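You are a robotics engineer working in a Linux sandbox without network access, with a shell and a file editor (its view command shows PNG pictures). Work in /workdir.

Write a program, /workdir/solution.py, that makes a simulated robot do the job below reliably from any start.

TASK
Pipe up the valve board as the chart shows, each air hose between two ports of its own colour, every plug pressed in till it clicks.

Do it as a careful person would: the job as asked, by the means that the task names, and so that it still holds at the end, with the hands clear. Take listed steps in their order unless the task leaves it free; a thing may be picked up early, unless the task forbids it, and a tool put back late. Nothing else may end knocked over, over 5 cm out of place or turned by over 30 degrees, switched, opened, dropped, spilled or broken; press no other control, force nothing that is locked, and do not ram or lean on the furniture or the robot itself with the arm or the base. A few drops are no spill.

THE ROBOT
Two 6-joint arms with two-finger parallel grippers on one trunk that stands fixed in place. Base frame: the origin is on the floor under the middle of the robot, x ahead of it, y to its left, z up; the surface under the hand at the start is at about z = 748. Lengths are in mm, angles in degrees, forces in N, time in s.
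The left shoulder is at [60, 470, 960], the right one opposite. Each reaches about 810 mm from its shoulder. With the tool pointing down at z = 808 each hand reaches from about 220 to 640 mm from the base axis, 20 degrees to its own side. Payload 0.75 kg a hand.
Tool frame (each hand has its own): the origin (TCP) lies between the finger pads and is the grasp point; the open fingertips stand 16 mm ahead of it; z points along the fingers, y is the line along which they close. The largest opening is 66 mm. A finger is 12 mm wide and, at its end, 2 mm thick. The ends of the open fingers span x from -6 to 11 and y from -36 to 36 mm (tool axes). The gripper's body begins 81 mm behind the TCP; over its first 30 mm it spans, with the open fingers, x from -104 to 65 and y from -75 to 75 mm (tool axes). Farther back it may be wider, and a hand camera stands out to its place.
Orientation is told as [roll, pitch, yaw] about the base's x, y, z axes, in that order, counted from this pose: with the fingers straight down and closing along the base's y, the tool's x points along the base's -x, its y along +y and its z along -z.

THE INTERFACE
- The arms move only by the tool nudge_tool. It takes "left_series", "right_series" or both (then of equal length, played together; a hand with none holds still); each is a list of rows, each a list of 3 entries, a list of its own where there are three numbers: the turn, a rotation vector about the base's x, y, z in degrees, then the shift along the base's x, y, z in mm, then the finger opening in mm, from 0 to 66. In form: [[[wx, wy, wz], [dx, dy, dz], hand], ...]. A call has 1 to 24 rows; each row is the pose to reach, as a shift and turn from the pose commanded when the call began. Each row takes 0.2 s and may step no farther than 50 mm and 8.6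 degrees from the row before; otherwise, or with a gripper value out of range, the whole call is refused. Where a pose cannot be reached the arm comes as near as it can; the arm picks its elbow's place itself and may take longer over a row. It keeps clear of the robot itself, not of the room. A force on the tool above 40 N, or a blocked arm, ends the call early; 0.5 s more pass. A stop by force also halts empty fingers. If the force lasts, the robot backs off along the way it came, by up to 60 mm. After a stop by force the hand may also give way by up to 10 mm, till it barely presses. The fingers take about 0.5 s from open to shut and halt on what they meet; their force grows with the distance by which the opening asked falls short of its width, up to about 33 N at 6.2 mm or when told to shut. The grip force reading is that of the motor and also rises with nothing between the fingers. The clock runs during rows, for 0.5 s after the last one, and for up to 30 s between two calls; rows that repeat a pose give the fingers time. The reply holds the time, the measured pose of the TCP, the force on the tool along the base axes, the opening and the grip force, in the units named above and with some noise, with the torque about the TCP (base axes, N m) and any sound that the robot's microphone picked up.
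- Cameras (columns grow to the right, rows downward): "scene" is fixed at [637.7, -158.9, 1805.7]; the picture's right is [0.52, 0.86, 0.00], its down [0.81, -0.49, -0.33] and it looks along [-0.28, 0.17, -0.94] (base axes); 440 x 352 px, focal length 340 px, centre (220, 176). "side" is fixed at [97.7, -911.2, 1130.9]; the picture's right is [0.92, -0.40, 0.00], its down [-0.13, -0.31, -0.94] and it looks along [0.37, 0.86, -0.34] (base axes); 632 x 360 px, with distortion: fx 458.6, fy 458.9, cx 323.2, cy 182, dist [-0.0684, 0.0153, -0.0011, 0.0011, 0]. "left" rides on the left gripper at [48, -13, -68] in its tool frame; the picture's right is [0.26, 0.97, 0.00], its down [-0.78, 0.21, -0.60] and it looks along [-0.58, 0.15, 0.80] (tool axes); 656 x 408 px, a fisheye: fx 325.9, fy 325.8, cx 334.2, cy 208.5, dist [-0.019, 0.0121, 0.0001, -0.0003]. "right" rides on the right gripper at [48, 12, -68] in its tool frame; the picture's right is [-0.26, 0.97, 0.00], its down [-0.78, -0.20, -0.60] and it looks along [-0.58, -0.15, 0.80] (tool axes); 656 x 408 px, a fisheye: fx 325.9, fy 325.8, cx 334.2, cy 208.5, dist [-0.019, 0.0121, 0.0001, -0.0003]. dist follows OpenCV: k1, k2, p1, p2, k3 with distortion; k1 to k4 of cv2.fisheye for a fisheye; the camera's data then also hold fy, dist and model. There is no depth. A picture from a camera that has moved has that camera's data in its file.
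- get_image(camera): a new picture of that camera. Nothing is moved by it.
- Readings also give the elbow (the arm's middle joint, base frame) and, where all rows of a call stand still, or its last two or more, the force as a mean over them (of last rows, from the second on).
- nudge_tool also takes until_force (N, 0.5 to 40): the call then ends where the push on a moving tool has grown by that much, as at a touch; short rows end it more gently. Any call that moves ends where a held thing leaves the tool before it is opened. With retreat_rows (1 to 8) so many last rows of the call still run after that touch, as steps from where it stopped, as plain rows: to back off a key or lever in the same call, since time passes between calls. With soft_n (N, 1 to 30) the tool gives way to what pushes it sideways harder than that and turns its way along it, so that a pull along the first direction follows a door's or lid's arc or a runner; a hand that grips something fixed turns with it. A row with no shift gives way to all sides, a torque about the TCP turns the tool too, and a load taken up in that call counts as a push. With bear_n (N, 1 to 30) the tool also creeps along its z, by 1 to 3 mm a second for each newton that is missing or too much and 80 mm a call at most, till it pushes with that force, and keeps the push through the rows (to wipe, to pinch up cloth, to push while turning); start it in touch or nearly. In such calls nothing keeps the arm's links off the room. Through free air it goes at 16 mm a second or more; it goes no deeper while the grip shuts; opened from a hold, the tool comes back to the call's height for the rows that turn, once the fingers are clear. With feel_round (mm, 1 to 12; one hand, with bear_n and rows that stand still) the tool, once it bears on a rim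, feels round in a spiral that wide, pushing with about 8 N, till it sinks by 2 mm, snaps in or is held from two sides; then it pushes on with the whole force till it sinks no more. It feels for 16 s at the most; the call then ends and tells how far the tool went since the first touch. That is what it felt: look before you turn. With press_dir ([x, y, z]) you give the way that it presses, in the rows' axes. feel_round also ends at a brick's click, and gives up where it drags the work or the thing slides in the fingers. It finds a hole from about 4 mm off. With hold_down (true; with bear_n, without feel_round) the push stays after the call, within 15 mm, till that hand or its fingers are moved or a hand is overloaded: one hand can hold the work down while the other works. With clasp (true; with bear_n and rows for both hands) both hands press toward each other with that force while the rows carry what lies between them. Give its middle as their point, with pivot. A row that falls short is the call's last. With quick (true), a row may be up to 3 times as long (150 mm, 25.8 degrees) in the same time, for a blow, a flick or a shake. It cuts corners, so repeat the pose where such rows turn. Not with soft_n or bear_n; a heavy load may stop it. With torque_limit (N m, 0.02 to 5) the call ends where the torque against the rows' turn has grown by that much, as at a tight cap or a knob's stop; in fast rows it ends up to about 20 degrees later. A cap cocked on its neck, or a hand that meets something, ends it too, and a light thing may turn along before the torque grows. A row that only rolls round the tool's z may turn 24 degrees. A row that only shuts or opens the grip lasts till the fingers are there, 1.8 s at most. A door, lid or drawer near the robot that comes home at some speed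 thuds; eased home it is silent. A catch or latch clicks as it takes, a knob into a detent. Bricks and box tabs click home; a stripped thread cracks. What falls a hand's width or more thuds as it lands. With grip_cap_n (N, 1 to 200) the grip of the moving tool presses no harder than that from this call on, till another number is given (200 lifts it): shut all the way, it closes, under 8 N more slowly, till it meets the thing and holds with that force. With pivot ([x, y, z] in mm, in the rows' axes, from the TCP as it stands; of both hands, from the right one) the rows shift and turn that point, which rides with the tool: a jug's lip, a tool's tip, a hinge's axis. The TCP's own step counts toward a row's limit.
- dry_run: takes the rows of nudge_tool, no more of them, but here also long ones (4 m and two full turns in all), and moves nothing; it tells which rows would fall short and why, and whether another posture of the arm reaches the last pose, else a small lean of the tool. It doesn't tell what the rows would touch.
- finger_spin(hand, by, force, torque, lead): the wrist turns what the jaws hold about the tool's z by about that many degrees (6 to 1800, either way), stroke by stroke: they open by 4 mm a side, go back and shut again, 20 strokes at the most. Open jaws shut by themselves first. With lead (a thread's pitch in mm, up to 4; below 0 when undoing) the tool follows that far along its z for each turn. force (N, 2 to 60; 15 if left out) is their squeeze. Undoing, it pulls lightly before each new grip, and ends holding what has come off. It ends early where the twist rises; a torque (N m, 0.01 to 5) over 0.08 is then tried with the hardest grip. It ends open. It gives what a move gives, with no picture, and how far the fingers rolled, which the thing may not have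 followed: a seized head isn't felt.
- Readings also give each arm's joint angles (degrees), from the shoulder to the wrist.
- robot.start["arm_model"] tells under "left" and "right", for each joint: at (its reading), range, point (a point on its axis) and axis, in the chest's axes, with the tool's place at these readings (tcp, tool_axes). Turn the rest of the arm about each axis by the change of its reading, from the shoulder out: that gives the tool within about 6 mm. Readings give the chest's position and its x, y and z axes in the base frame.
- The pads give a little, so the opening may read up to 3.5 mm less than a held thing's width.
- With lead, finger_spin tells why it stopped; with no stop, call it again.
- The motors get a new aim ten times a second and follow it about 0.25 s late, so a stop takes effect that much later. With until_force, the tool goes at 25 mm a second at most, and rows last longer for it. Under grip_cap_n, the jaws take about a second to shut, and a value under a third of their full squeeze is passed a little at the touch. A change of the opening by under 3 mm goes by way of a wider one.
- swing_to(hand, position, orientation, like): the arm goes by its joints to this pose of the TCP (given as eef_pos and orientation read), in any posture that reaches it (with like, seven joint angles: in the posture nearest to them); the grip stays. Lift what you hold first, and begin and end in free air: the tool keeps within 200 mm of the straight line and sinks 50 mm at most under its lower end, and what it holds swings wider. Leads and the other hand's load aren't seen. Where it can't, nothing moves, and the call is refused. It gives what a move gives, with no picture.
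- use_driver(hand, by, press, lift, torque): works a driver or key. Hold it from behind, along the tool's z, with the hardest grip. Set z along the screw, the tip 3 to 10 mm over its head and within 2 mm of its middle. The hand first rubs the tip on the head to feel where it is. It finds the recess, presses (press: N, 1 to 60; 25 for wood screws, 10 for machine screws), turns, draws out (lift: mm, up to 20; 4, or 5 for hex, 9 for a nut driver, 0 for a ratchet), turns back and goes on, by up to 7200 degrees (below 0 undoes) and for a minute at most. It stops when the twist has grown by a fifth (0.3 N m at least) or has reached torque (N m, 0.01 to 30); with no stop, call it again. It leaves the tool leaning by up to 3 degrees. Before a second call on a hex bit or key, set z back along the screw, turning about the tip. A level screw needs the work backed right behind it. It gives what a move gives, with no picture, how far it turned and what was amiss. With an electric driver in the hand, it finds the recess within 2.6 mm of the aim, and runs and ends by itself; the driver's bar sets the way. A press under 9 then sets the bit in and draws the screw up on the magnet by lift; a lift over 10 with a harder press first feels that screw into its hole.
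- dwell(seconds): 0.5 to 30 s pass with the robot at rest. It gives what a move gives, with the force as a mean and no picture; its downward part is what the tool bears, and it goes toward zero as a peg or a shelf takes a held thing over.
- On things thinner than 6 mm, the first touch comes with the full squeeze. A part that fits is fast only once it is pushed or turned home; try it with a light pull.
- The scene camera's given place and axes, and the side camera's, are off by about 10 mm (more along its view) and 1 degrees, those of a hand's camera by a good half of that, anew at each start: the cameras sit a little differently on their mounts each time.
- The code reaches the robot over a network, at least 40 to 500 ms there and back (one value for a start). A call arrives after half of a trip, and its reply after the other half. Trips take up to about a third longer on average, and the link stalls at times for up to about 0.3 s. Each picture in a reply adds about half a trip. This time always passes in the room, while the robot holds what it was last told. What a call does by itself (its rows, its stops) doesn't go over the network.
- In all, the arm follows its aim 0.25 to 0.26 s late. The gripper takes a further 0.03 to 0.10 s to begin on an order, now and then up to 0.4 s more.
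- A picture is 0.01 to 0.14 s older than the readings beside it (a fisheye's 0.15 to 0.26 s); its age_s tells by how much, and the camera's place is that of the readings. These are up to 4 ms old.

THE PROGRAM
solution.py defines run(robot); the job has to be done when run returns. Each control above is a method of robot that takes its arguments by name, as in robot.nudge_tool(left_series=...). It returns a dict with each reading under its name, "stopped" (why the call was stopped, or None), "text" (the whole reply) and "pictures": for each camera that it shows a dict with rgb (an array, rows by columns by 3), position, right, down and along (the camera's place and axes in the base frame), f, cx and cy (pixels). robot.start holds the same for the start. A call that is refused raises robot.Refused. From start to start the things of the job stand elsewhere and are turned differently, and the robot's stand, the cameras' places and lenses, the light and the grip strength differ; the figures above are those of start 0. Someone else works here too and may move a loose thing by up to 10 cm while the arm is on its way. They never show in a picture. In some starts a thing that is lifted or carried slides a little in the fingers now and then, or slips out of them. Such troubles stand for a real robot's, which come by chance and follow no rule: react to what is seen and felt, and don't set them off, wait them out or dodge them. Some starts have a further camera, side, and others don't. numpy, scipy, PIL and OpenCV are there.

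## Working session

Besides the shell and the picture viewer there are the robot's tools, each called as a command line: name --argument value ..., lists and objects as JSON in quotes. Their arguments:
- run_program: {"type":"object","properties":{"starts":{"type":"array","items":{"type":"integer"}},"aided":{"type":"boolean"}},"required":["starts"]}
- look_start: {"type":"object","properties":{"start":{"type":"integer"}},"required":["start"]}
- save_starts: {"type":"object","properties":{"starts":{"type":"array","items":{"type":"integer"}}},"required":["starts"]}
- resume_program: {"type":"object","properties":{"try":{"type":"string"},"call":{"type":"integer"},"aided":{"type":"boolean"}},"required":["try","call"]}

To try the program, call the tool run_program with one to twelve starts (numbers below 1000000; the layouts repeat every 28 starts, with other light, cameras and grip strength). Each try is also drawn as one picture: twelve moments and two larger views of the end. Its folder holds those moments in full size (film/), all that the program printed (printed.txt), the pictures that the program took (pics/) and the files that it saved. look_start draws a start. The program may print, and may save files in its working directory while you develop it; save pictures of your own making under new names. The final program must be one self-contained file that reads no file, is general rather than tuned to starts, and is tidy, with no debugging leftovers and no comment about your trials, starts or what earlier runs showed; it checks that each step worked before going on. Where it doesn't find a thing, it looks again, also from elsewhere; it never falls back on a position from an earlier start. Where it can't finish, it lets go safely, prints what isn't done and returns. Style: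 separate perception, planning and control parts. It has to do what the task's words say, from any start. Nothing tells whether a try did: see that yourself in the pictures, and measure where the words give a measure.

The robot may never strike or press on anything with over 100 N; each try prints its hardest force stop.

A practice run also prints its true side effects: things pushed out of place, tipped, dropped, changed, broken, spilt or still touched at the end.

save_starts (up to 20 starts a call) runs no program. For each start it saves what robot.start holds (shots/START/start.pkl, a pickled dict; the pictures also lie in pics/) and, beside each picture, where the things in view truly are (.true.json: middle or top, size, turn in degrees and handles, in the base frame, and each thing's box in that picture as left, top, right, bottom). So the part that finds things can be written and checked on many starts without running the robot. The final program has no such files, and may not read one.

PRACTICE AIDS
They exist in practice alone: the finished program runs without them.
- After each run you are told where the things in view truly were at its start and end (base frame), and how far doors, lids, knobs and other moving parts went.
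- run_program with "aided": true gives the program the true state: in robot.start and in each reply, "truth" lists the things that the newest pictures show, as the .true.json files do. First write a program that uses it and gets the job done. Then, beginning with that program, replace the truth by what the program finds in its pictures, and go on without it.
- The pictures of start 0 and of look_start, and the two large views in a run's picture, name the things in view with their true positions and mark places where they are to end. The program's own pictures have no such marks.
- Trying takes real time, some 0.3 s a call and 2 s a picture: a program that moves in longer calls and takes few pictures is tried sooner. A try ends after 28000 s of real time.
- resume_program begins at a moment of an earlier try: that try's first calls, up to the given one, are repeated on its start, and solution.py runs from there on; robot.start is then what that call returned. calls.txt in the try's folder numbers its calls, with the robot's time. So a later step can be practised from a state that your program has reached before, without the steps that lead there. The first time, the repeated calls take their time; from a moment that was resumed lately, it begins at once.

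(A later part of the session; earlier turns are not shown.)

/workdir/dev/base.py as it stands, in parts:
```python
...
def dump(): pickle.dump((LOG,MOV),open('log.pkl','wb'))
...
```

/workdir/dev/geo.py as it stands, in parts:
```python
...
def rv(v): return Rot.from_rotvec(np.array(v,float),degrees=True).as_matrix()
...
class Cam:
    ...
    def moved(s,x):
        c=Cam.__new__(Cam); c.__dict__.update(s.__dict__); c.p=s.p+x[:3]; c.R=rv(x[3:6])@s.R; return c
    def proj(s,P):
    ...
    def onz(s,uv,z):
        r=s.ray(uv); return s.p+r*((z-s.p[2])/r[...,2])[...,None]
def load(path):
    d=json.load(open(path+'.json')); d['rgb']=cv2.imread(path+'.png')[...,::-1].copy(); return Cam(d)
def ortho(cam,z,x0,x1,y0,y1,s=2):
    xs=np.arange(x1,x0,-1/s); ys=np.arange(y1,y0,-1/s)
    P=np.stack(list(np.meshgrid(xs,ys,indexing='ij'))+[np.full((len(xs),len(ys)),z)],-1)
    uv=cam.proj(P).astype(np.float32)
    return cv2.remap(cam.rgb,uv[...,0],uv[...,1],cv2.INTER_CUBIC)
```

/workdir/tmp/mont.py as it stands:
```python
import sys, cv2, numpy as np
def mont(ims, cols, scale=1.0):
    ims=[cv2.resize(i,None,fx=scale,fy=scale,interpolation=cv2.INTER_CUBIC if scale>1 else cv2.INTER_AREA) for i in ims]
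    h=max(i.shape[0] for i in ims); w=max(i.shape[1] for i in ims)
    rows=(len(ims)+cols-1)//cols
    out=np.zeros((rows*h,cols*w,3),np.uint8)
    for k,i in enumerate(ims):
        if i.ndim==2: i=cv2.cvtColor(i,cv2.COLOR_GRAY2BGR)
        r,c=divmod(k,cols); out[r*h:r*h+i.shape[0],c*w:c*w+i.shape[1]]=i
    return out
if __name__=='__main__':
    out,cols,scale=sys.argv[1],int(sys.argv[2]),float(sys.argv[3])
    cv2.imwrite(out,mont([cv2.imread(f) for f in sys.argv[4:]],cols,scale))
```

run_program --starts '[0,17]' --aided true

```text
start 0: the program ran to its end; ended at 29 s after 35 calls; force stops 0; side effects: air plug door b is still touched; picture: runs/004_start0/film.png
truly, at the start (base frame, mm): red air hose middle [346.0, 304.0, 746.0]; red hose plug middle [255.0, 225.0, 746.0], turned -39.0 degrees; red hose plug middle [292.0, 197.0, 746.0], turned -37.0 degrees; blue air hose middle [413.0, 336.0, 745.0]; blue hose plug middle [384.0, 223.0, 747.0], turned -10.0 degrees; blue hose plug middle [423.0, 215.0, 746.0], turned -5.0 degrees; yellow air hose middle [347.0, -436.0, 744.0]; yellow hose plug middle [295.0, -327.0, 746.0], turned 16.0 degrees; yellow hose plug middle [330.0, -320.0, 746.0], turned 19.0 degrees; blue air hose middle [409.0, -410.0, 745.0]; blue hose plug middle [398.0, -293.0, 746.0], turned -4.0 degrees; blue hose plug middle [413.0, -292.0, 746.0], turned 6.0 degrees; yellow air hose middle [496.0, 311.0, 744.0]; yellow hose plug middle [457.0, 197.0, 746.0], turned -8.0 degrees; yellow hose plug middle [502.0, 191.0, 746.0], turned -8.0 degrees; blue air hose middle [612.0, 321.0, 744.0]
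truly, at the end (base frame, mm): red air hose middle [346.0, 304.0, 746.0]; red hose plug middle [255.0, 225.0, 746.0], turned -39.0 degrees; red hose plug middle [292.0, 197.0, 746.0], turned -37.0 degrees; blue air hose middle [413.0, 336.0, 745.0]; blue hose plug middle [384.0, 223.0, 747.0], turned -10.0 degrees; blue hose plug middle [423.0, 215.0, 746.0], turned -5.0 degrees; yellow air hose middle [347.0, -436.0, 744.0]; yellow hose plug middle [295.0, -327.0, 746.0], turned 16.0 degrees; yellow hose plug middle [330.0, -320.0, 746.0], turned 19.0 degrees; blue air hose middle [409.0, -410.0, 745.0]; blue hose plug middle [398.0, -293.0, 746.0], turned -4.0 degrees; blue hose plug middle [413.0, -292.0, 746.0], turned 6.0 degrees; yellow air hose middle [476.0, 167.0, 903.0]; yellow hose plug middle [467.0, 161.0, 759.0], turned -157.0 degrees; yellow hose plug middle [448.0, 100.0, 840.0], turned -148.0 degrees; blue air hose middle [612.0, 321.0, 744.0]
1.2 -8.7] [ 0.7  0.6 -0.3] F [2.9, -1.2, -0.2] w 30.1 0.0 q [18.6 41.7 88.3 44.9 52.8 72. ] stop None []
left t 9.4 wall 1.1 cmd [496.3 203.8 799.5] err [ -4.7   1.  -11. ] [ 0.6  1.2 -0.2] F [1.1, -1.3, -1.2] w 30.1 0.1 q [18.6 41.7 88.3 45.4 53.  71.7] stop None []
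pic 1 left pre2
barrels [[495.29 197.06 746.  ]] [205.78]
left t 10.6 wall 1.3 cmd [500.9 202.8 784.8] err [-6.8  2.2 -6.9] [ 0.6  1.3 -0.3] F [-12.8, 3.9, 4.5] w 30.1 0.1 q [18.6 43.2 87.7 45.7 52.2 70.6] stop None []
left t 11.4 wall 1.7 cmd [503.1 201.7 780.8] err [-6.   2.4 -6.9] [ 0.6  1.4 -0.3] F [-13.1, 5.1, 5.6] w 30.1 0.0 q [18.6 44.2 86.7 45.7 52.1 70.5] stop None []
pic 2 right look
left t 12.7 wall 1.5 cmd [503.1 201.7 775.8] err [-5.6  2.2 -5.9] [ 0.6  1.4 -0.4] F [-12.5, 4.4, 5.9] w 30.1 0.1 q [18.6 44.7 86.6 46.  51.8 70.1] stop None []
left t 13.8 wall 1.5 cmd [503.1 201.7 770.8] err [-5.7  2.3 -5.5] [ 0.6  1.4 -0.4] F [-12.2, 4.0, 5.4] w 30.1 0.0 q [18.6 45.3 86.6 46.2 51.5 69.6] stop None []
left t 14.8 wall 1.2 cmd [503.1 201.7 765.8] err [-6.   2.5 -5.9] [ 0.6  1.4 -0.3] F [-13.5, 4.9, 5.7] w 30.1 0.0 q [18.6 45.9 86.5 46.6 51.1 69.1] stop None []
left t 15.9 wall 1.5 cmd [503.1 201.7 760.8] err [-5.3  2.3 -3.9] [ 0.5  1.3 -0.4] F [-10.8, 4.7, 6.9] w 30.5 0.8 q [18.5 46.4 86.3 46.9 50.9 68.6] stop None []
left t 16.9 wall 1.8 cmd [503.1 201.7 755.8] err [-4.4  2.2  1.1] [ 0.3  1.1 -0.3] F [-10.2, 7.5, 15.2] w 31.2 4.3 q [18.5 46.5 86.3 47.3 50.7 68.2] stop None []
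pic 3 left down
pic 4 right look
left t 19.2 wall 4.4 cmd [503.1 201.7 755.8] err [-3.3  1.1  0.9] [ 0.   0.7 -0.2] F [-6.6, 4.1, 10.8] w 12.7 33.0 q [18.5 46.6 86.3 47.8 50.3 67.8] stop None []
pic 5 left shut
left t 21.0 wall 4.7 cmd [503.1 201.7 825.8] err [ -6.6   3.3 -25.7] [ 1.   2.5 -0.2] F [5.0, -2.0, -7.8] w 12.7 33.4 q [18.5 41.2 86.3 43.2 55.3 74.6] stop None []
pic 6 left up
pic 7 right look
pic 8 side 
left t 23.3 wall 4.7 cmd [473.1 171.7 875.8] err [ -4.8   3.8 -17.1] [0.7 2.  0. ] F [-8.9, 6.1, -3.0] w 12.7 32.9 q [ 35.6  37.3  73.1   0.7  71.6 117.3] stop None []
pic 9 left up
pic 10 right look
pic 11 side 
left t 25.5 wall 5.9 cmd [473.1 171.7 875.8] err [-2.9  2.1 -8. ] [-0.   1.1  0.1] F [-16.3, 17.0, -1.0] w 12.7 33.0 q [ 44.7  50.3  52.2 -23.   96.6 127.6] stop None []
left t 28.4 wall 10.8 cmd [450. 100. 880.] err [ -1.2   4.5 -23.9] [2.1 1.6 0.6] F [6.8, -13.0, -7.4] w 12.6 32.5 q [ 58.4  33.4  99.  -76.1  46.2 114.3] stop None []
pic 12 left up
pic 13 right look
pic 14 side 
pic 15 scene

start 17: the program ran to its end; ended at 31 s after 36 calls; force stops 0; side effects: air plug door b is still touched; picture: runs/004_start17/film.png
truly, at the start (base frame, mm): red air hose middle [391.0, 412.0, 746.0]; red hose plug middle [357.0, 288.0, 746.0], turned -1.0 degrees; red hose plug middle [479.0, 314.0, 747.0], turned 22.0 degrees; blue air hose middle [424.0, 340.0, 744.0]; blue hose plug middle [359.0, 238.0, 746.0], turned -20.0 degrees; blue hose plug middle [411.0, 220.0, 746.0], turned -17.0 degrees; yellow air hose middle [411.0, -346.0, 744.0]; yellow hose plug middle [383.0, -230.0, 746.0], turned 2.0 degrees; yellow hose plug middle [429.0, -228.0, 746.0], turned 2.0 degrees; blue air hose middle [498.0, -402.0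, 744.0]; blue hose plug middle [475.0, -285.0, 746.0], turned 1.0 degrees; blue hose plug middle [521.0, -284.0, 746.0], turned 0.0 degrees; yellow air hose middle [513.0, 387.0, 744.0]; yellow hose plug middle [505.0, 268.0, 746.0], turned 7.0 degrees; yellow hose plug middle [551.0, 273.0, 746.0], turned 7.0 degrees; blue air hose middle [704.0, 350.0, 744.0]
truly, at the end (base frame, mm): red air hose middle [391.0, 412.0, 746.0]; red hose plug middle [357.0, 288.0, 746.0], turned -1.0 degrees; red hose plug middle [479.0, 314.0, 747.0], turned 22.0 degrees; blue air hose middle [424.0, 340.0, 744.0]; blue hose plug middle [359.0, 238.0, 746.0], turned -20.0 degrees; blue hose plug middle [411.0, 220.0, 746.0], turned -17.0 degrees; yellow air hose middle [411.0, -346.0, 744.0]; yellow hose plug middle [383.0, -230.0, 746.0], turned 2.0 degrees; yellow hose plug middle [429.0, -228.0, 746.0], turned 2.0 degrees; blue air hose middle [498.0, -402.0, 744.0]; blue hose plug middle [475.0, -285.0, 746.0], turned 1.0 degrees; blue hose plug middle [521.0, -284.0, 746.0], turned 0.0 degrees; yellow air hose middle [470.0, 171.0, 906.0]; yellow hose plug middle [455.0, 184.0, 759.0], turned -155.0 degrees; yellow hose plug middle [447.0, 95.0, 844.0], turned -148.0 degrees; blue air hose middle [704.0, 350.0, 744.0]
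 0.2  2.6 -0.2] F [5.2, 0.2, -5.7] w 30.0 0.1 q [ 8.9 41.6 89.3 46.6 49.5 75.1] stop None []
pic 1 left pre2
barrels [[545.04 276.55 746.  ]
 [494.49 318.43 746.  ]] [223.56 114.89]
left t 10.4 wall 1.3 cmd [552.7 281.9 795.2] err [-6.6  1.5 -6.9] [0.2 1.3 0.1] F [-11.6, 3.1, 5.8] w 30.0 0.1 q [ 8.9 41.6 88.4 47.  48.6 74. ] stop None []
left t 11.6 wall 2.1 cmd [550.8 281.9 780.8] err [-3.7  1.4 -6.7] [0.5 0.8 0.1] F [-11.7, 1.9, 4.5] w 30.0 0.1 q [ 8.9 43.9 87.1 46.9 48.6 73.8] stop None []
left t 12.5 wall 1.1 cmd [547.9 282.  780.5] err [-1.5  0.2 -6.1] [0.3 0.5 0. ] F [-1.0, 1.4, 2.7] w 30.0 0.1 q [ 8.9 43.9 87.1 47.3 48.8 73.6] stop None []
pic 2 right look
left t 13.8 wall 1.4 cmd [547.9 282.  775.5] err [-2.9 -0.3 -4.8] [0.2 0.9 0. ] F [-1.0, 0.2, 4.0] w 30.0 0.0 q [ 8.9 44.4 87.1 47.7 48.9 73.2] stop None []
left t 14.9 wall 1.7 cmd [547.9 282.  770.5] err [-3.  -0.5 -3.9] [ 0.1  0.7 -0.1] F [2.0, -1.2, 3.8] w 30.0 0.1 q [ 8.9 44.9 87.1 48.2 48.5 72.4] stop None []
left t 16.0 wall 1.3 cmd [547.9 282.  765.5] err [-4.   0.1 -4.9] [ 0.2  0.8 -0.1] F [-3.9, 0.2, 4.9] w 30.0 0.1 q [ 8.9 45.7 87.1 48.5 48.1 71.9] stop None []
left t 17.1 wall 2.0 cmd [547.9 282.  760.5] err [-3.6  0.  -2.1] [ 0.1  0.7 -0.3] F [-6.3, 2.5, 9.3] w 30.6 0.8 q [ 8.8 45.9 87.1 48.7 47.9 71.3] stop None []
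left t 18.1 wall 1.6 cmd [547.9 282.  755.5] err [-3.   0.1  2.9] [-0.2  0.5 -0.2] F [-12.5, 5.3, 15.7] w 31.4 3.3 q [ 8.7 46.  87.1 49.2 47.9 70.8] stop None []
pic 3 left down
pic 4 right look
left t 20.6 wall 3.7 cmd [547.9 282.  755.5] err [-3.1 -0.5  2.4] [-0.4  0.5 -0.2] F [-14.1, 3.4, 14.4] w 13.0 21.7 q [ 8.7 46.1 87.  49.5 48.  70.6] stop None []
pic 5 left shut
left t 22.3 wall 4.6 cmd [547.9 282.  825.5] err [ -7.6   1.4 -26.8] [ 0.6  2.5 -0.3] F [2.9, -1.3, -7.5] w 12.9 21.7 q [ 8.8 40.9 87.2 44.5 52.6 77.7] stop None []
pic 6 left up
pic 7 right look
pic 8 side 
left t 24.8 wall 5.4 cmd [517.9 252.  875.5] err [ -4.3   2.6 -17.3] [0.3 1.6 0.2] F [-7.7, 3.2, -4.3] w 12.9 22.3 q [ 25.2  36.8  74.1   0.5  70.7 122.3] stop None []
pic 9 left up
pic 10 right look
pic 11 side 
left t 27.0 wall 5.7 cmd [517.9 252.  875.5] err [-1.7  1.2 -8.1] [-0.2  0.9  0.1] F [-17.7, 12.8, 0.3] w 12.9 21.8 q [ 33.8  51.8  49.3 -21.8  99.4 131. ] stop None []
left t 30.2 wall 12.2 cmd [450. 100. 880.] err [ -1.3   4.8 -23.4] [1.8 1.7 0.9] F [7.2, -11.3, -7.1] w 12.9 21.6 q [ 58.4  33.3  99.1 -75.9  46.1 114.4] stop None []
pic 12 left up
pic 13 right look
pic 14 side 
pic 15 scene
```

```bash
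cd /workdir; ls -la runs/*/printed.txt runs/*/solution.py
```

```text
-rw-r--r-- 1 agent agent 5010 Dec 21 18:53 runs/003_start0/printed.txt
-rw-r--r-- 1 agent agent 2848 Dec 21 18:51 runs/003_start0/solution.py
-rw-r--r-- 1 agent agent 3438 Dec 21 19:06 runs/004_start0/printed.txt
-rw-r--r-- 1 agent agent 8960 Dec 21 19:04 runs/004_start0/solution.py
-rw-r--r-- 1 agent agent 3607 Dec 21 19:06 runs/004_start17/printed.txt
-rw-r--r-- 1 agent agent 8960 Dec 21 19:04 runs/004_start17/solution.py
```

```bash
cd /workdir; P=runs/004_start0/pics; ls $P/*.png | tr '\n' ' '; python3 tmp/mont.py tmp/a.png 3 1 $(ls $P/*.png | grep -v /000 | head -12 | tail -12); python3 tmp/mont.py tmp/b.png 2 1.5 $(ls $P/*.png | tail -4)
```

```text
runs/004_start0/pics/000_left.png runs/004_start0/pics/000_right.png runs/004_start0/pics/000_scene.png runs/004_start0/pics/000_side.png runs/004_start0/pics/003_left.png runs/004_start0/pics/010_left.png runs/004_start0/pics/014_right.png runs/004_start0/pics/021_left.png runs/004_start0/pics/022_right.png runs/004_start0/pics/024_left.png runs/004_start0/pics/027_left.png runs/004_start0/pics/028_right.png runs/004_start0/pics/029_side.png runs/004_start0/pics/031_left.png runs/004_start0/pics/032_right.png runs/004_start0/pics/033_side.png runs/004_start0/pics/037_left.png runs/004_start0/pics/038_right.png runs/004_start0/pics/039_side.png runs/004_start0/pics/040_scene.png 
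```

View /workdir/tmp/a.png

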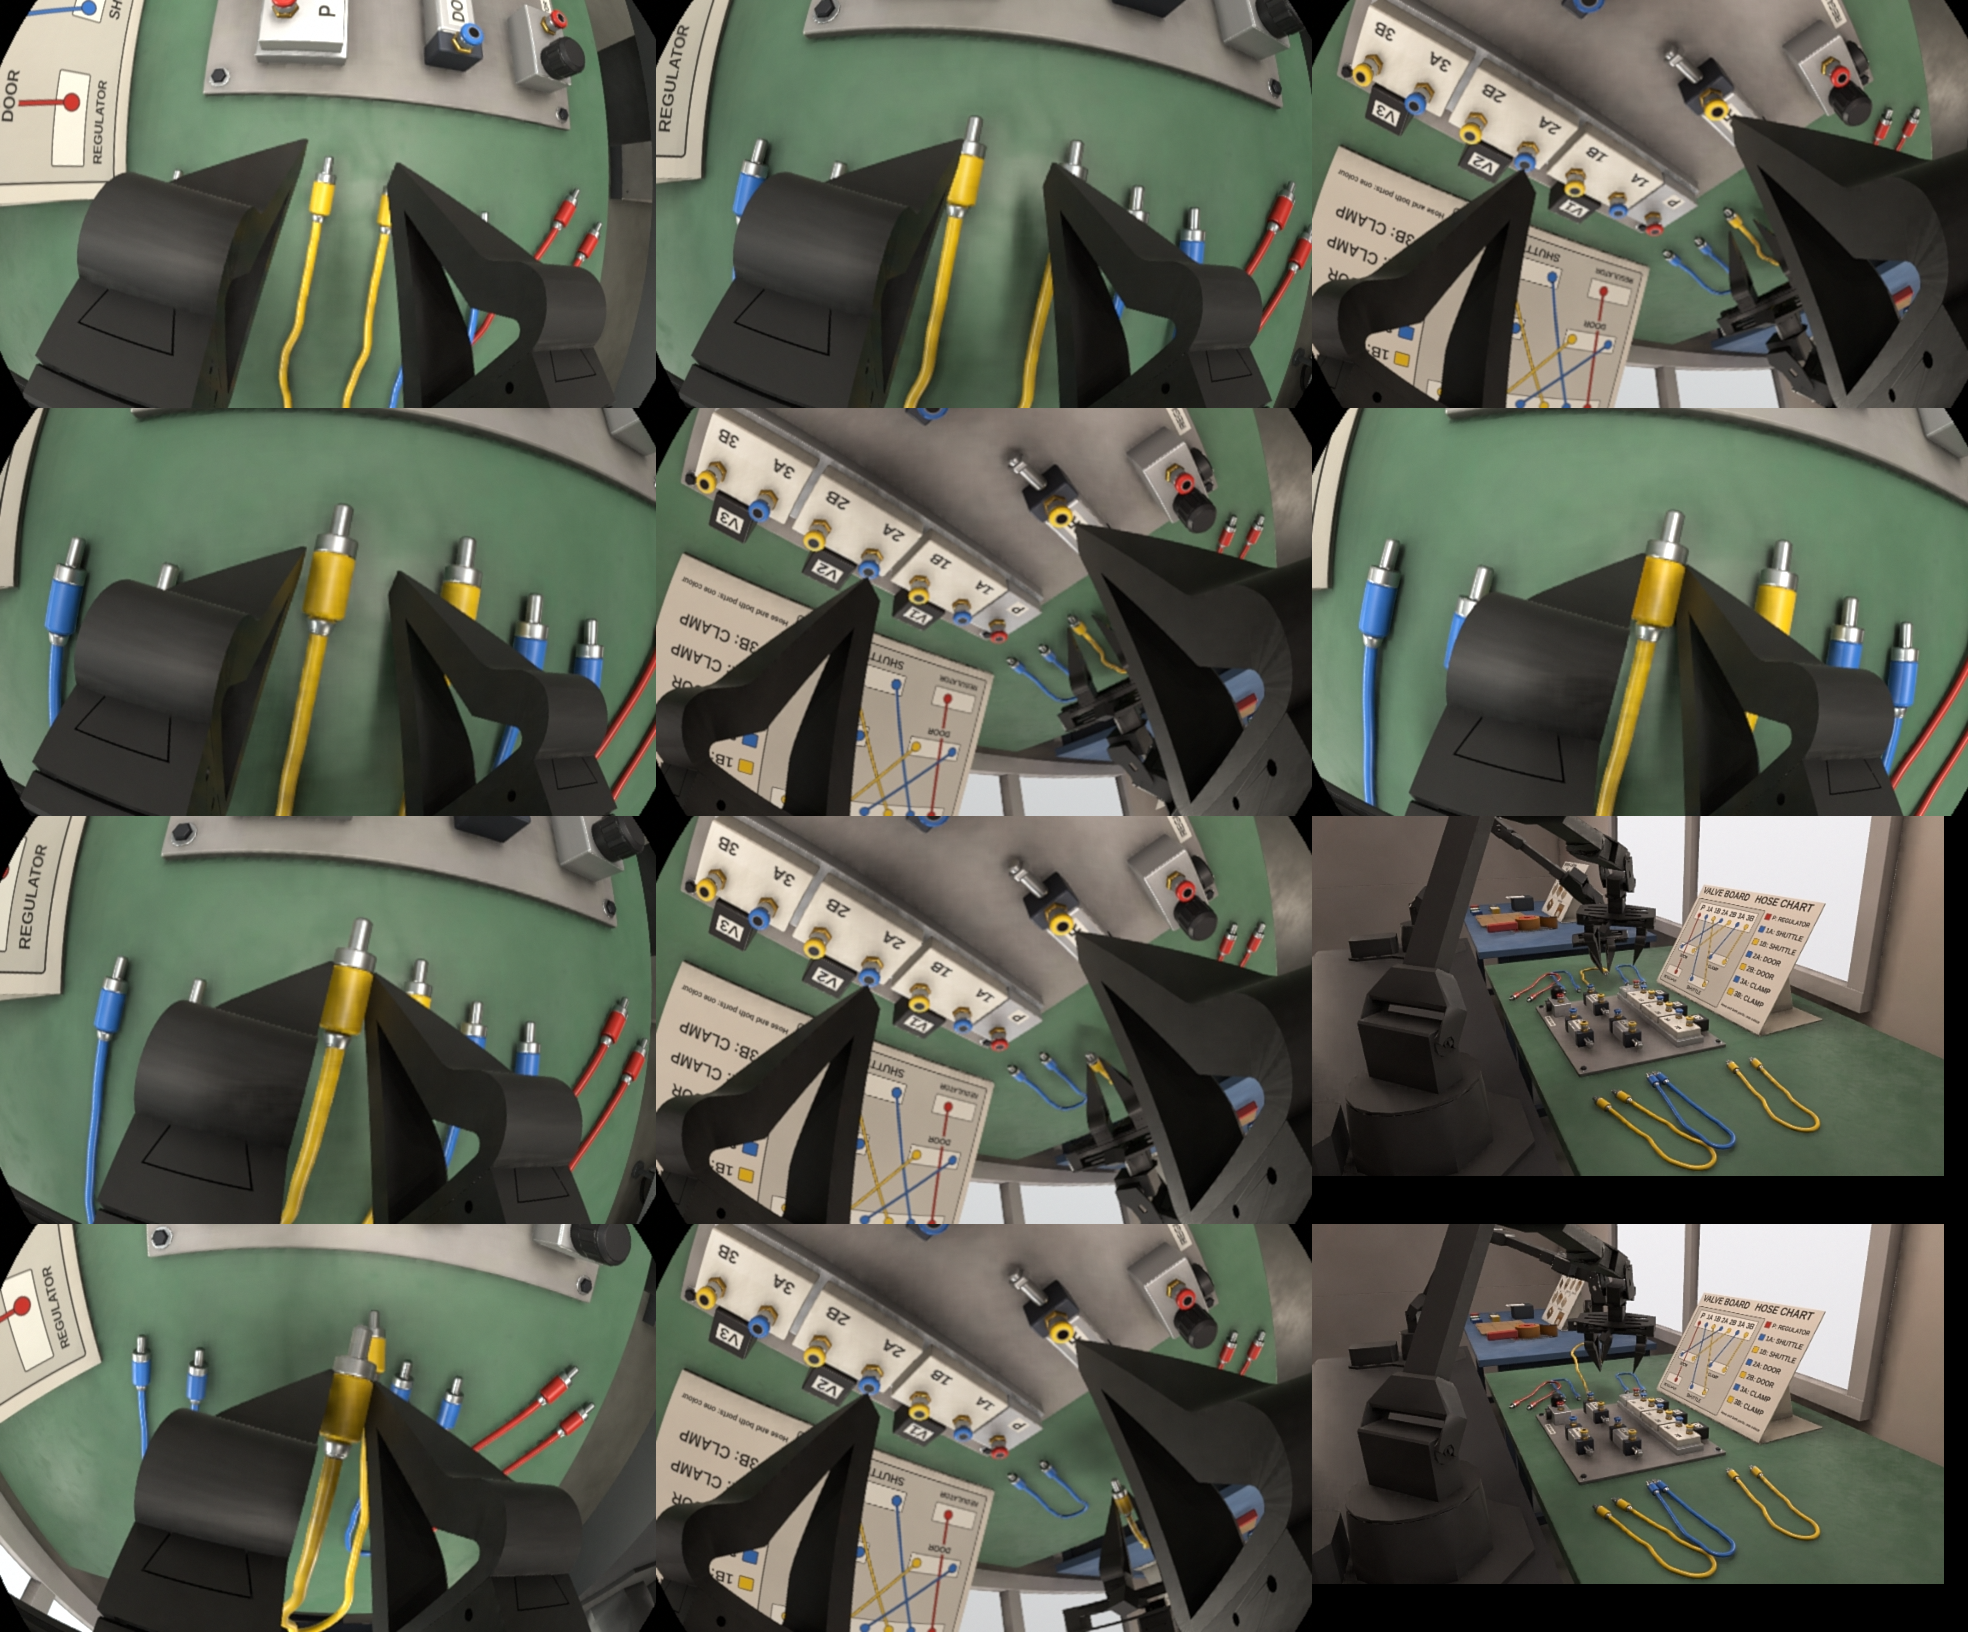

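View /workdir/tmp/b.png

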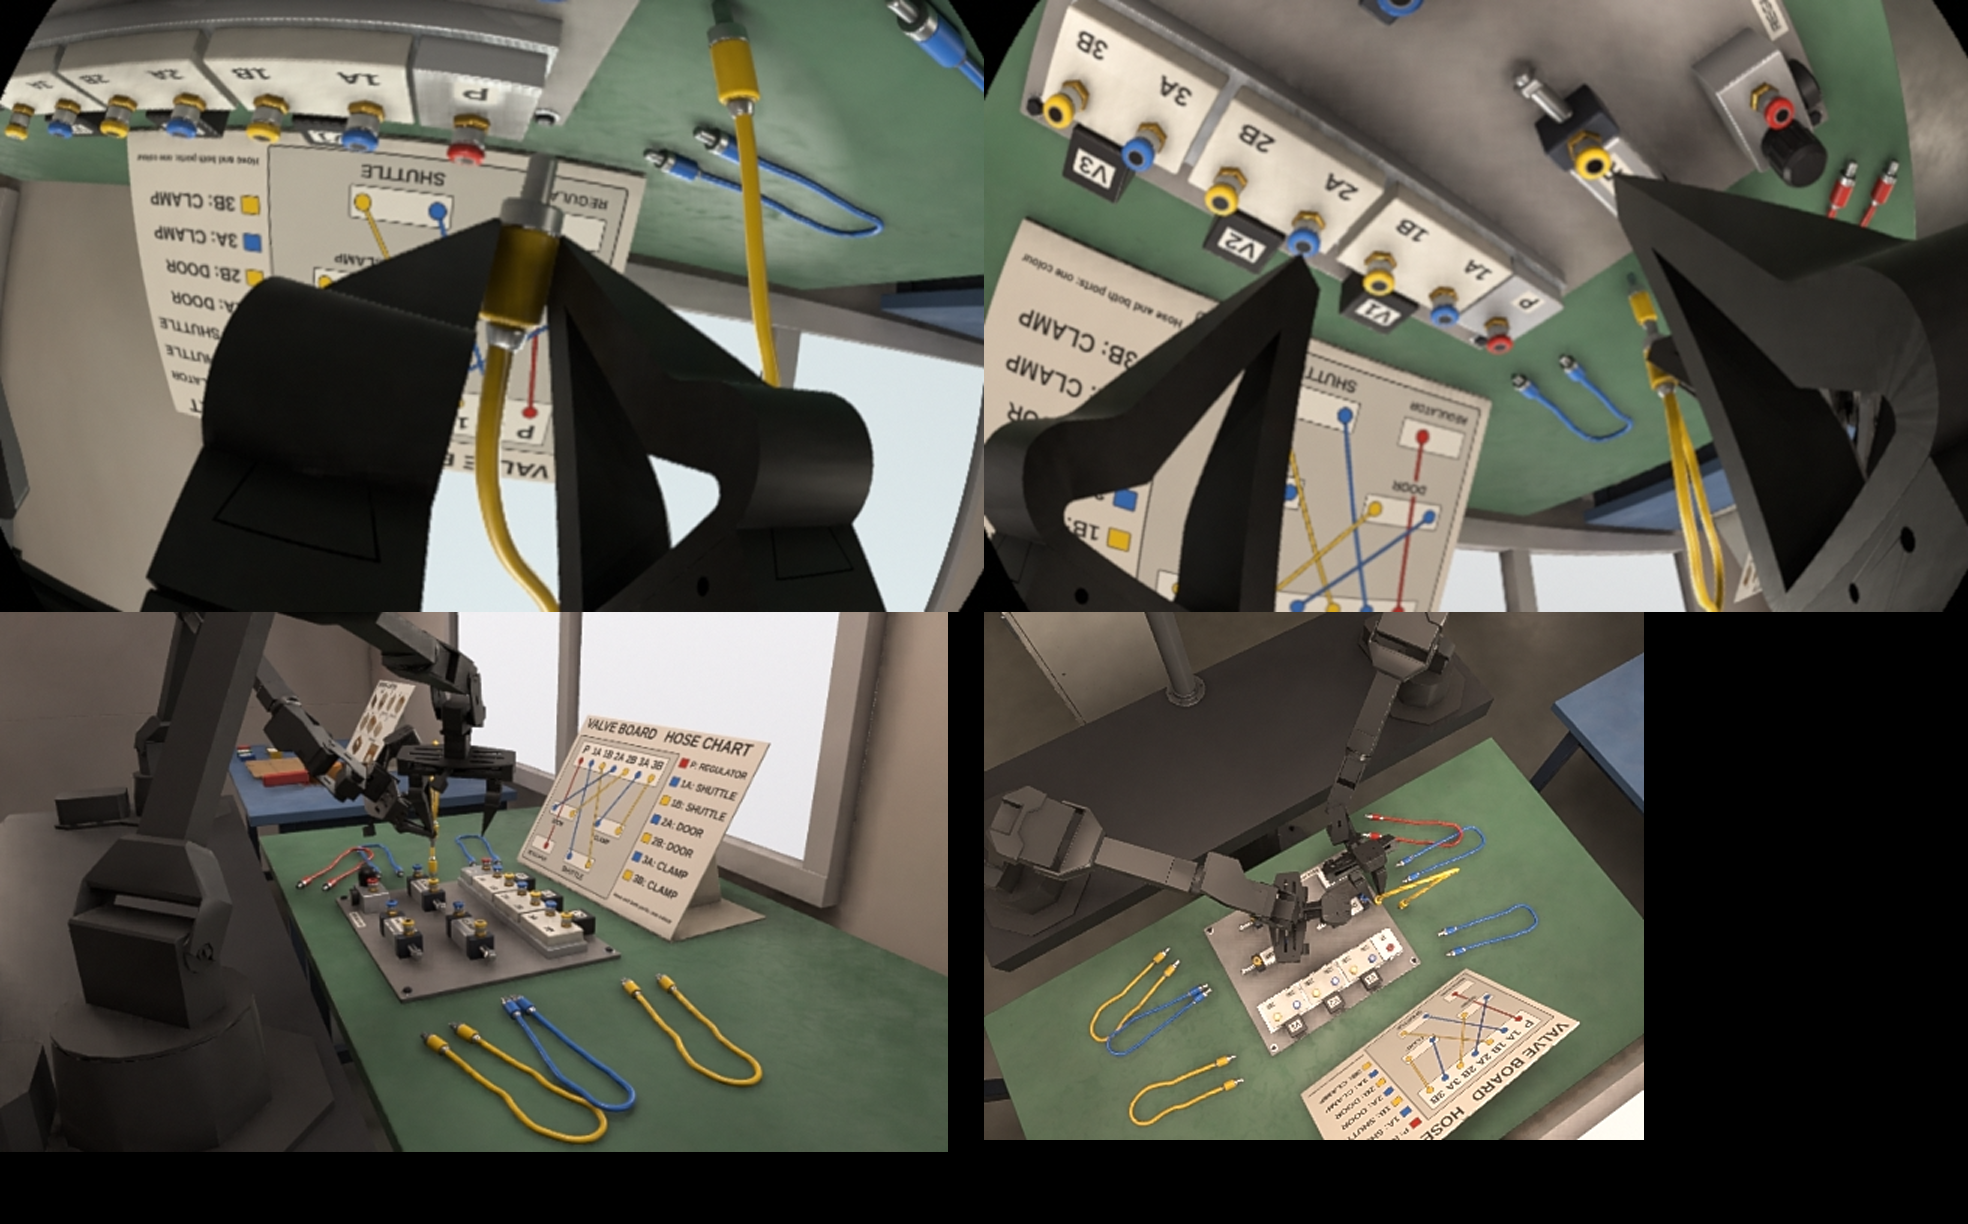

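```bash
cd /workdir; python3 - <<'E'
import sys; sys.path[:0]=['dev','tmp']
from geo import *; from mont import mont
def crop(f,x,y,w,h,s):
    im=cv2.imread(f); return cv2.resize(im[y:y+h,x:x+w],None,fx=s,fy=s,interpolation=cv2.INTER_CUBIC)
P='runs/004_start0/pics/'
ims=[crop(P+'021_left.png',280,85,110,150,6),crop(P+'037_left.png',290,90,110,150,6),crop('runs/004_start17/pics/'+sorted(f for f in __import__('os').listdir('runs/004_start17/pics') if f.endswith('left.png'))[-1],290,90,110,150,6)]
a=mont(ims,3)
b=mont([crop(P+'037_left.png',150,50,190,70,6)[::-1,::-1],crop('runs/003_start0/pics/021_left.png',250,150,140,70,6)[::-1,::-1]],1) 
b=np.hstack([b[:420],b[420:,:840]])
cv2.imwrite('tmp/a.png',np.vstack([a,b]))
E
```

```text
(no output)
```

View /workdir/tmp/a.png

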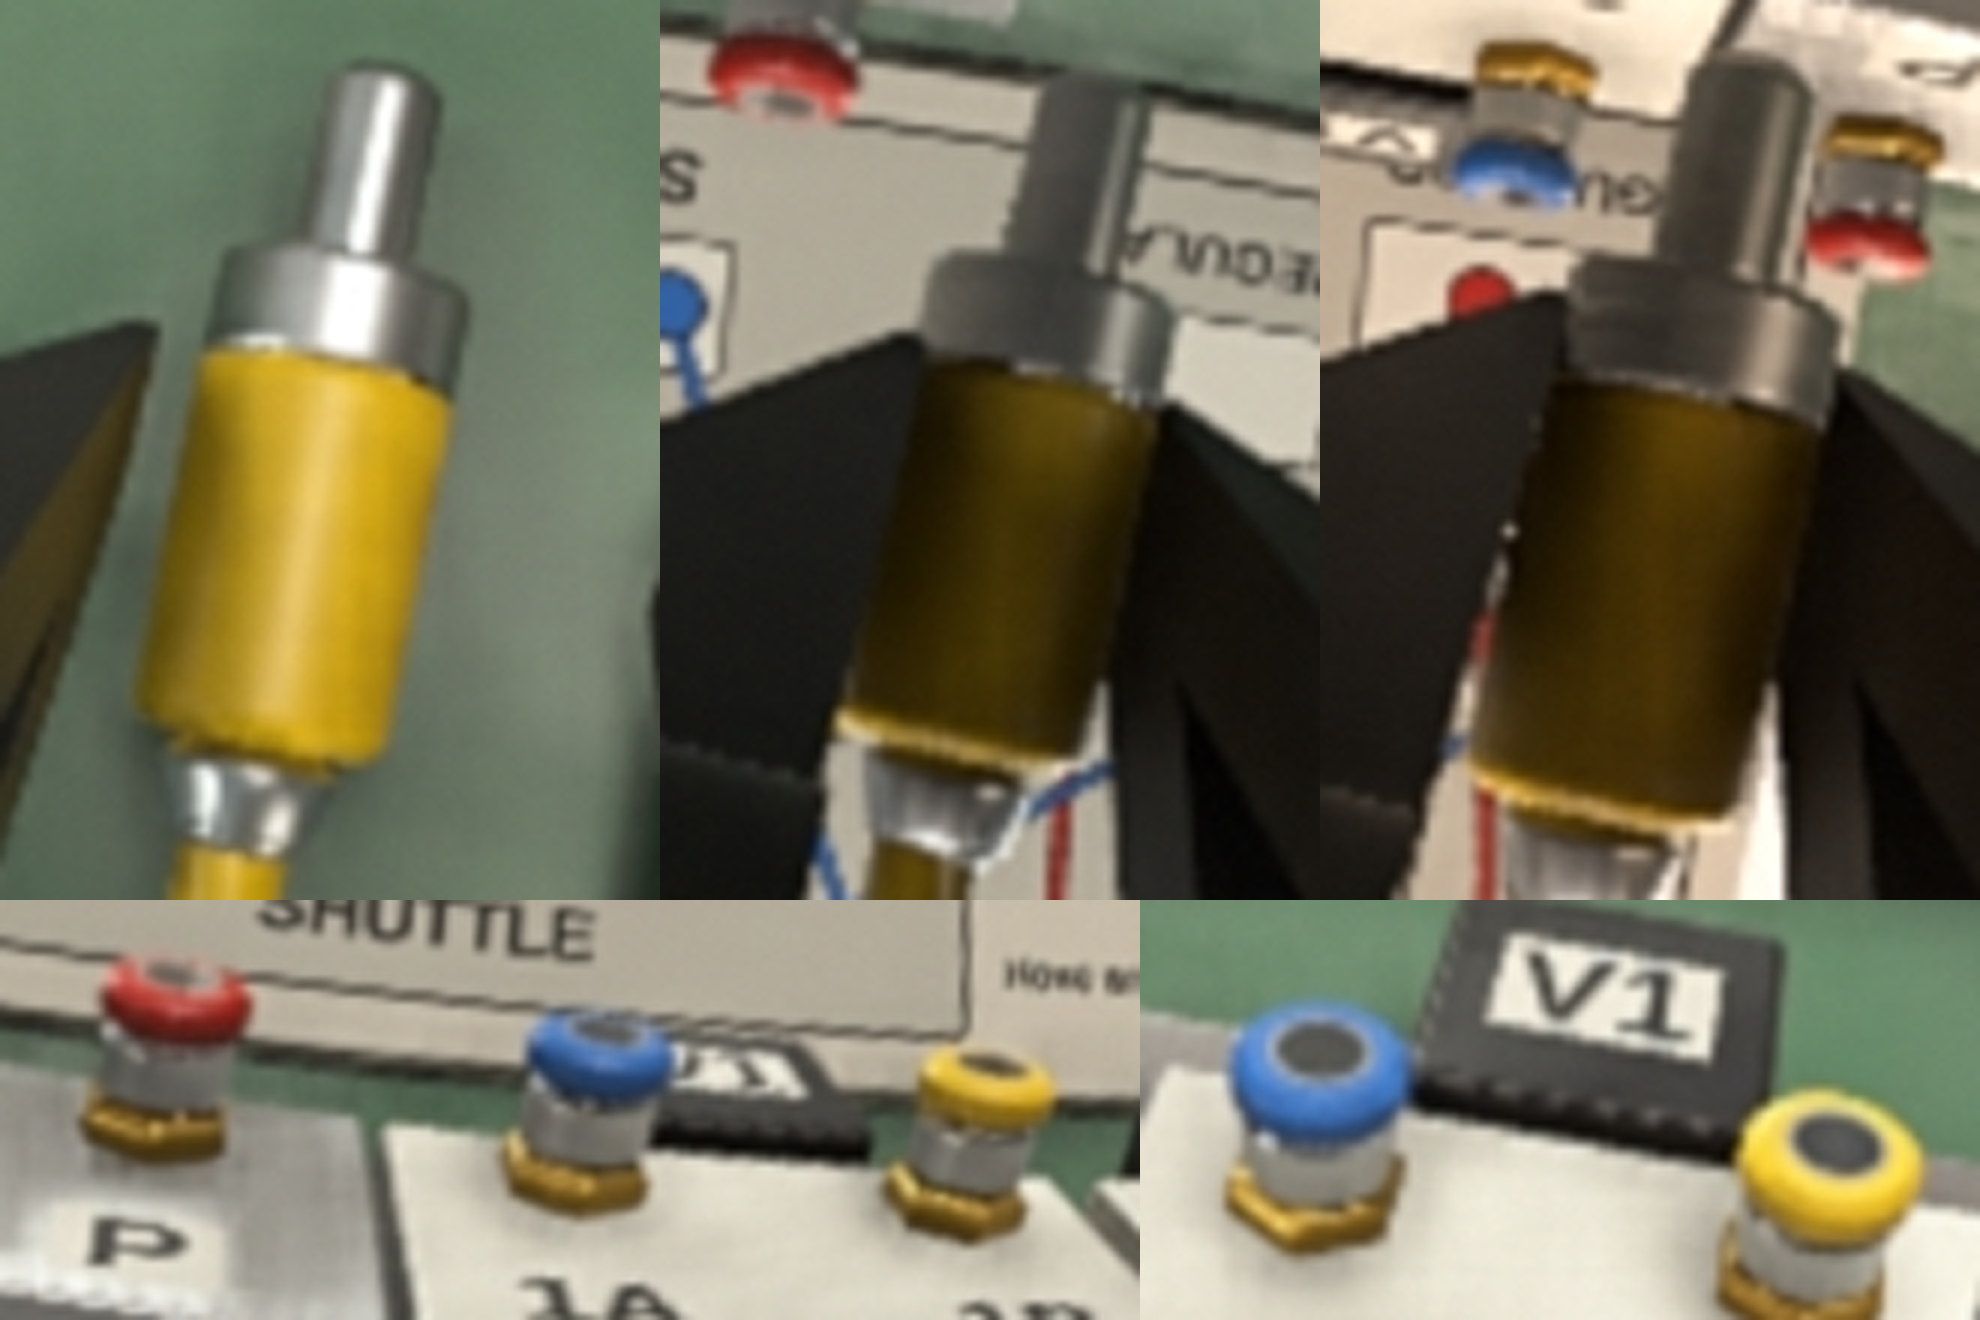

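```bash
cd /workdir; cat > dev/per0.py <<'E'
def tint(rgb):
    r,g,b=[rgb[...,i].astype(np.float32) for i in range(3)]
    return {'red':r-np.maximum(g,b),'yellow':np.minimum(r,g*1.15)-b-np.maximum(0,0.75*r-g)*2,'blue':b-np.maximum(r,0.5*(r+g)+0*g)-np.maximum(0,g-b)*2}
def ring_marks(cam,z,box,s=1.5):
    x0,x1,y0,y1=box; o=ortho(cam,z,x0,x1,y0,y1,s); T=tint(o); V=o.max(2).astype(np.float32)
    n=int(11*s); yy,xx=np.mgrid[-n:n+1,-n:n+1]; r=np.hypot(xx,yy)/s
    def k(m): m=m.astype(np.float32); return m/m.sum()
    out=[]
    for c,t in T.items():
        t=np.clip(t/(V+25),0,0.5)
        ang=np.arctan2(yy,xx)
        ring=np.min([cv2.filter2D(t,-1,k((r>4.2)&(r<6.3)&(np.cos(ang-a)>0.5))) for a in np.arange(4)*np.pi/2],0)
        sc=ring-cv2.filter2D(t,-1,k(r<2.6))
        pk=(sc==cv2.dilate(sc,np.ones((13,13))))&(sc>0.05)
        for i,j in zip(*np.nonzero(pk)): out.append((c,np.array([x1-i/s,y1-j/s,z]),sc[i,j]))
    return out
PORTS={'P':(536.5,78.6,'red'),'1A':(536.3,33.7,'blue'),'1B':(535.8,-11,'yellow'),'2A':(535.8,-55.4,'blue'),'2B':(535.3,-100,'yellow'),'3A':(535.3,-144.7,'blue'),'3B':(535,-189,'yellow'),
 'CLb':(418.7,-92.7,'blue'),'CLy':(419.4,-169.8,'yellow'),'DOb':(419,89.6,'blue'),'DOy':(419.4,12,'yellow'),'REG':(334.9,50.5,'red'),'SHb':(335,-52.9,'blue'),'SHy':(335.6,-128.9,'yellow')}
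NAMES=list(PORTS); COL=[PORTS[n][2] for n in NAMES]
MODEL=np.array([[PORTS[n][0]-440,PORTS[n][1]+55,0] for n in NAMES])*0.97
def match_board(marks):
    if len(marks)<4: return None
    marks=sorted(marks,key=lambda m:-m[2])[:30]
    Z=np.array([m[1][0]+1j*m[1][1] for m in marks]); M=MODEL[:,0]+1j*MODEL[:,1]
    same=np.array([[c==m[0] for m in marks] for c in COL]); I,J=np.nonzero(same); best=(0,None)
    for a in range(len(I)):
        for b in range(a):
            dm=M[I[a]]-M[I[b]]
            if abs(dm)<70: continue
            s=(Z[J[a]]-Z[J[b]])/dm
            if abs(np.angle(s))>0.6 or not 0.85<abs(s)<1.15: continue
            D=np.where(same,np.abs((Z[J[a]]+s*(M-M[I[a]]))[:,None]-Z),1e3); d=D.min(1); sc=np.maximum(0,1-(d/10)**2).sum()
            if sc>best[0]: best=(sc,[(i,marks[D[i].argmin()][1]) for i in np.nonzero(d<10)[0]])
    return best[1]
def edges(img,uv,nrm,reach):
    t=np.arange(-reach-1,reach+1.01,0.5); P=(uv[:,None]+nrm[:,None]*t[None,:,None]).astype(np.float32)
    tg=np.stack([-nrm[:,1],nrm[:,0]],1)[:,None].astype(np.float32)
    v=sum(cv2.remap(img,(P+k*tg)[...,0],(P+k*tg)[...,1],cv2.INTER_LINEAR,borderMode=cv2.BORDER_REPLICATE) for k in(-0.7,0,0.7))/3
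    g=(v[:,:-2]-v[:,2:]); tt=t[1:-1]
    i=np.argmax((g*np.exp(-0.5*(tt/reach)**2))[:,1:-1],1)+1; n=np.arange(len(g)); a,b,c=g[n,i-1],g[n,i],g[n,i+1]
    return tt[i]+0.5*np.clip(0.5*(a-c)/np.minimum(a-2*b+c,-1e-6),-1,1),b
E
cat > tmp/ba1.py <<'E'
import sys; sys.path[:0]=['dev','tmp']
from geo import *; from mont import mont
exec(open('dev/per0.py').read())
import glob
obs=[];anch=[];cams=[];st=[]
def barrels(cam,box,s=2):
    o=ortho(cam,746,*box,s); V=o.max(2).astype(np.float32); out=[]
    for c,t in tint(o).items():
        m=(t/(V+25)>0.22).astype(np.uint8); m=cv2.morphologyEx(m,cv2.MORPH_CLOSE,np.ones((3,3),np.uint8))
        m=cv2.morphologyEx(m,cv2.MORPH_OPEN,cv2.getStructuringElement(cv2.MORPH_ELLIPSE,(19,19)))
        n,l,sts,ce=cv2.connectedComponentsWithStats(m)
        for k in range(1,n):
            if 170<sts[k,4]/s/s<330: out.append((c,np.array([box[1]-ce[k,1]/s,box[3]-ce[k,0]/s,746])))
    return out
files=[(s,f'shots/{s}/pics/000_{c}') for s in range(28) for c in('left','right')]+[(0,f[:-4]) for f in sorted(glob.glob('runs/003_start0/pics/0[0-3]*_left.png'))[1:13]]
for s,f in files:
    cam=load(f); m=match_board(ring_marks(cam,795,(200,750,-320,320)))
    if m is None or len(m)<5: print(f,'no'); continue
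    i=len(cams); cams.append(cam); st.append(s)
    for k,p in m:
        uv=cam.proj(p); T=cv2.GaussianBlur(tint(cam.rgb)[COL[k]],(0,0),0.6)
        for it in range(3):
            a=np.arange(16)*np.pi/8; c=cam.onz(uv,795); pts=cam.proj(c+3.6*np.c_[np.cos(a),np.sin(a),0*a]); tg=np.roll(pts,1,0)-np.roll(pts,-1,0); n=np.c_[tg[:,1],-tg[:,0]]; n/=np.linalg.norm(n,axis=1)[:,None]; n*=np.sign(((uv-pts)*n).sum(1))[:,None]
            d,w=edges(T,pts,n,2); x=np.linalg.lstsq(np.c_[n,np.ones(16)],d,rcond=None)[0]; uv=uv+x[:2]
        obs.append((i,k,uv))
    tr=[t for c in('left','right','scene','side') for t in json.load(open(f'shots/{s}/pics/000_{c}.true.json'))['things'] if 'plug' in t['name'] and t['tilt']>88]
    tr=list({tuple(t['centre']):t for t in tr}.values())
    B=barrels(cam,(150,750,-450,450))
    # match by common shift
    best=[]
    for c,p in B:
        for t in tr:
            d=np.array(t['centre'])-p
            if c in t['name'] and np.linalg.norm(d)<35:
                mm=[(p2,t2) for c2,p2 in B for t2 in tr if c2 in t2['name'] and np.linalg.norm(p2+d-t2['centre'])<13]
                if len(mm)>len(best): best=mm
    if len(best)>=3:
        for p,t in best:
            y=np.radians(t['yaw']); ax=np.array([-np.sin(y),np.cos(y),0]); ax*=np.sign(ax[1]*t['centre'][1])
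            if np.linalg.norm(cam.proj(p)-cam.c)<290: anch.append((i,cam.proj(p),np.array(t['centre']),ax))
print(len(cams),len(obs),len(anch))
pickle.dump((cams,st,obs,anch),open('tmp/ba1.pkl','wb'))
E
python3 tmp/ba1.py
cat > tmp/ba2.py <<'E'
import sys; sys.path[:0]=['dev','tmp']
from geo import *
exec(open('dev/per0.py').read())
cams,st,obs,anch=pickle.load(open('tmp/ba1.pkl','rb')); nc=len(cams)
O=[(np.array([k for i,k,u in obs if i==j]),np.array([u for i,k,u in obs if i==j])) for j in range(nc)]
A=[[np.array([a[n] for a in anch if a[0]==j]) for n in(1,2,3)] for j in range(nc)]
B0=np.zeros((28,3))
for j in range(nc): B0[st[j],:2]=(cams[j].onz(O[j][1],795)-MODEL[O[j][0]]).mean(0)[:2]
def res(x):
    X=x[:42].reshape(14,3); off=x[42]; B=x[43:43+84].reshape(28,3); C=x[127:].reshape(-1,6); r=[];ra=[]
    for j in range(nc):
        c=cams[j].moved(C[j]); b=B[st[j]]; W=X@rv([0,0,b[2]]).T+[b[0],b[1],0]
        r.append((c.proj(W[O[j][0]])-O[j][1]).ravel()/0.3)
        if len(A[j][0]): ra.append((c.proj(A[j][1]+off*A[j][2])-A[j][0]).ravel()/0.7)
    res.n=sum(map(len,r)); res.m=sum(map(len,ra))
    return np.concatenate(r+ra+[(C/[20,20,20,4,4,4]).ravel(),[X[3,1]*10,(X[0,0]-X[6,0])*10,(X[:7,0].mean()-93)*10]])
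x=np.r_[(MODEL+[0,0,795]).ravel(),3,B0.ravel(),np.zeros(nc*6)]
s=least_squares(res,x,loss='cauchy',f_scale=2,max_nfev=12,x_scale='jac'); x=s.x; r=res(x)
print(np.median(np.abs(r[:res.n]))*0.3,np.median(np.abs(r[res.n:res.n+res.m]))*0.7)
for n,p in zip(NAMES,x[:42].reshape(14,3)): print(n,p)
print('off',x[42]); print(x[43:127].reshape(28,3).T); print(x[127:].reshape(-1,6)[-24:])
E
time python3 tmp/ba2.py
```

```text
shots/1/pics/000_left no
shots/2/pics/000_left no
shots/5/pics/000_left no
shots/10/pics/000_left no
shots/11/pics/000_left no
shots/15/pics/000_left no
shots/25/pics/000_left no
runs/003_start0/pics/009_left no
runs/003_start0/pics/016_left no
runs/003_start0/pics/018_left no
runs/003_start0/pics/028_left no
runs/003_start0/pics/030_left no
56 446 52
3.088653335780549 7.561762100146495
P [ 93.61 129.59 795.  ]
1A [ 93.41  86.04 795.  ]
1B [ 92.93  42.68 795.  ]
2A [ 92.93  -0.39 795.  ]
2B [ 92.44 -43.65 795.  ]
3A [ 92.44 -87.01 795.  ]
3B [  92.15 -129.98  795.  ]
CLb [-20.66 -36.57 795.  ]
CLy [ -19.98 -111.36  795.  ]
DOb [-20.37 140.26 795.  ]
DOy [-19.98  64.99 795.  ]
REG [-101.95  102.33  795.  ]
SHb [-101.85    2.04  795.  ]
SHy [-101.27  -71.68  795.  ]
off 3.0
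[[ 438.72  496.04  436.13  421.09  441.42  454.03  432.93  436.95  428.98  432.34  412.98  511.89  435.87  419.75  435.01  435.61  428.17  478.69  445.38  493.36  435.67  437.27  447.28  446.27
   489.71  447.97  443.28  429.76]
 [ -35.78  -61.94   69.17  -34.05  -29.37   -1.95   -6.99  -56.23  -24.91  -39.33   48.94  -80.7   -37.78  -89.87  -46.39  -35.45  -54.64  -13.03  -36.72 -125.19  -62.67   49.15  -63.79   -4.47
  -111.96  -95.2    -7.12  -47.55]
 [   0.      0.      0.      0.      0.      0.      0.      0.      0.      0.      0.      0.      0.      0.      0.      0.      0.      0.      0.      0.      0.      0.      0.      0.
     0.      0.      0.      0.  ]]
[[0. 0. 0. 0. 0. 0.]
 [0. 0. 0. 0. 0. 0.]
 [0. 0. 0. 0. 0. 0.]
 [0. 0. 0. 0. 0. 0.]
 [0. 0. 0. 0. 0. 0.]
 [0. 0. 0. 0. 0. 0.]
 [0. 0. 0. 0. 0. 0.]
 [0. 0. 0. 0. 0. 0.]
 [0. 0. 0. 0. 0. 0.]
 [0. 0. 0. 0. 0. 0.]
 [0. 0. 0. 0. 0. 0.]
 [0. 0. 0. 0. 0. 0.]
 [0. 0. 0. 0. 0. 0.]
 [0. 0. 0. 0. 0. 0.]
 [0. 0. 0. 0. 0. 0.]
 [0. 0. 0. 0. 0. 0.]
 [0. 0. 0. 0. 0. 0.]
 [0. 0. 0. 0. 0. 0.]
 [0. 0. 0. 0. 0. 0.]
 [0. 0. 0. 0. 0. 0.]
 [0. 0. 0. 0. 0. 0.]
 [0. 0. 0. 0. 0. 0.]
 [0. 0. 0. 0. 0. 0.]
 [0. 0. 0. 0. 0. 0.]]
real	0m6.006s
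user	0m6.281s
sys	0m0.303s
```

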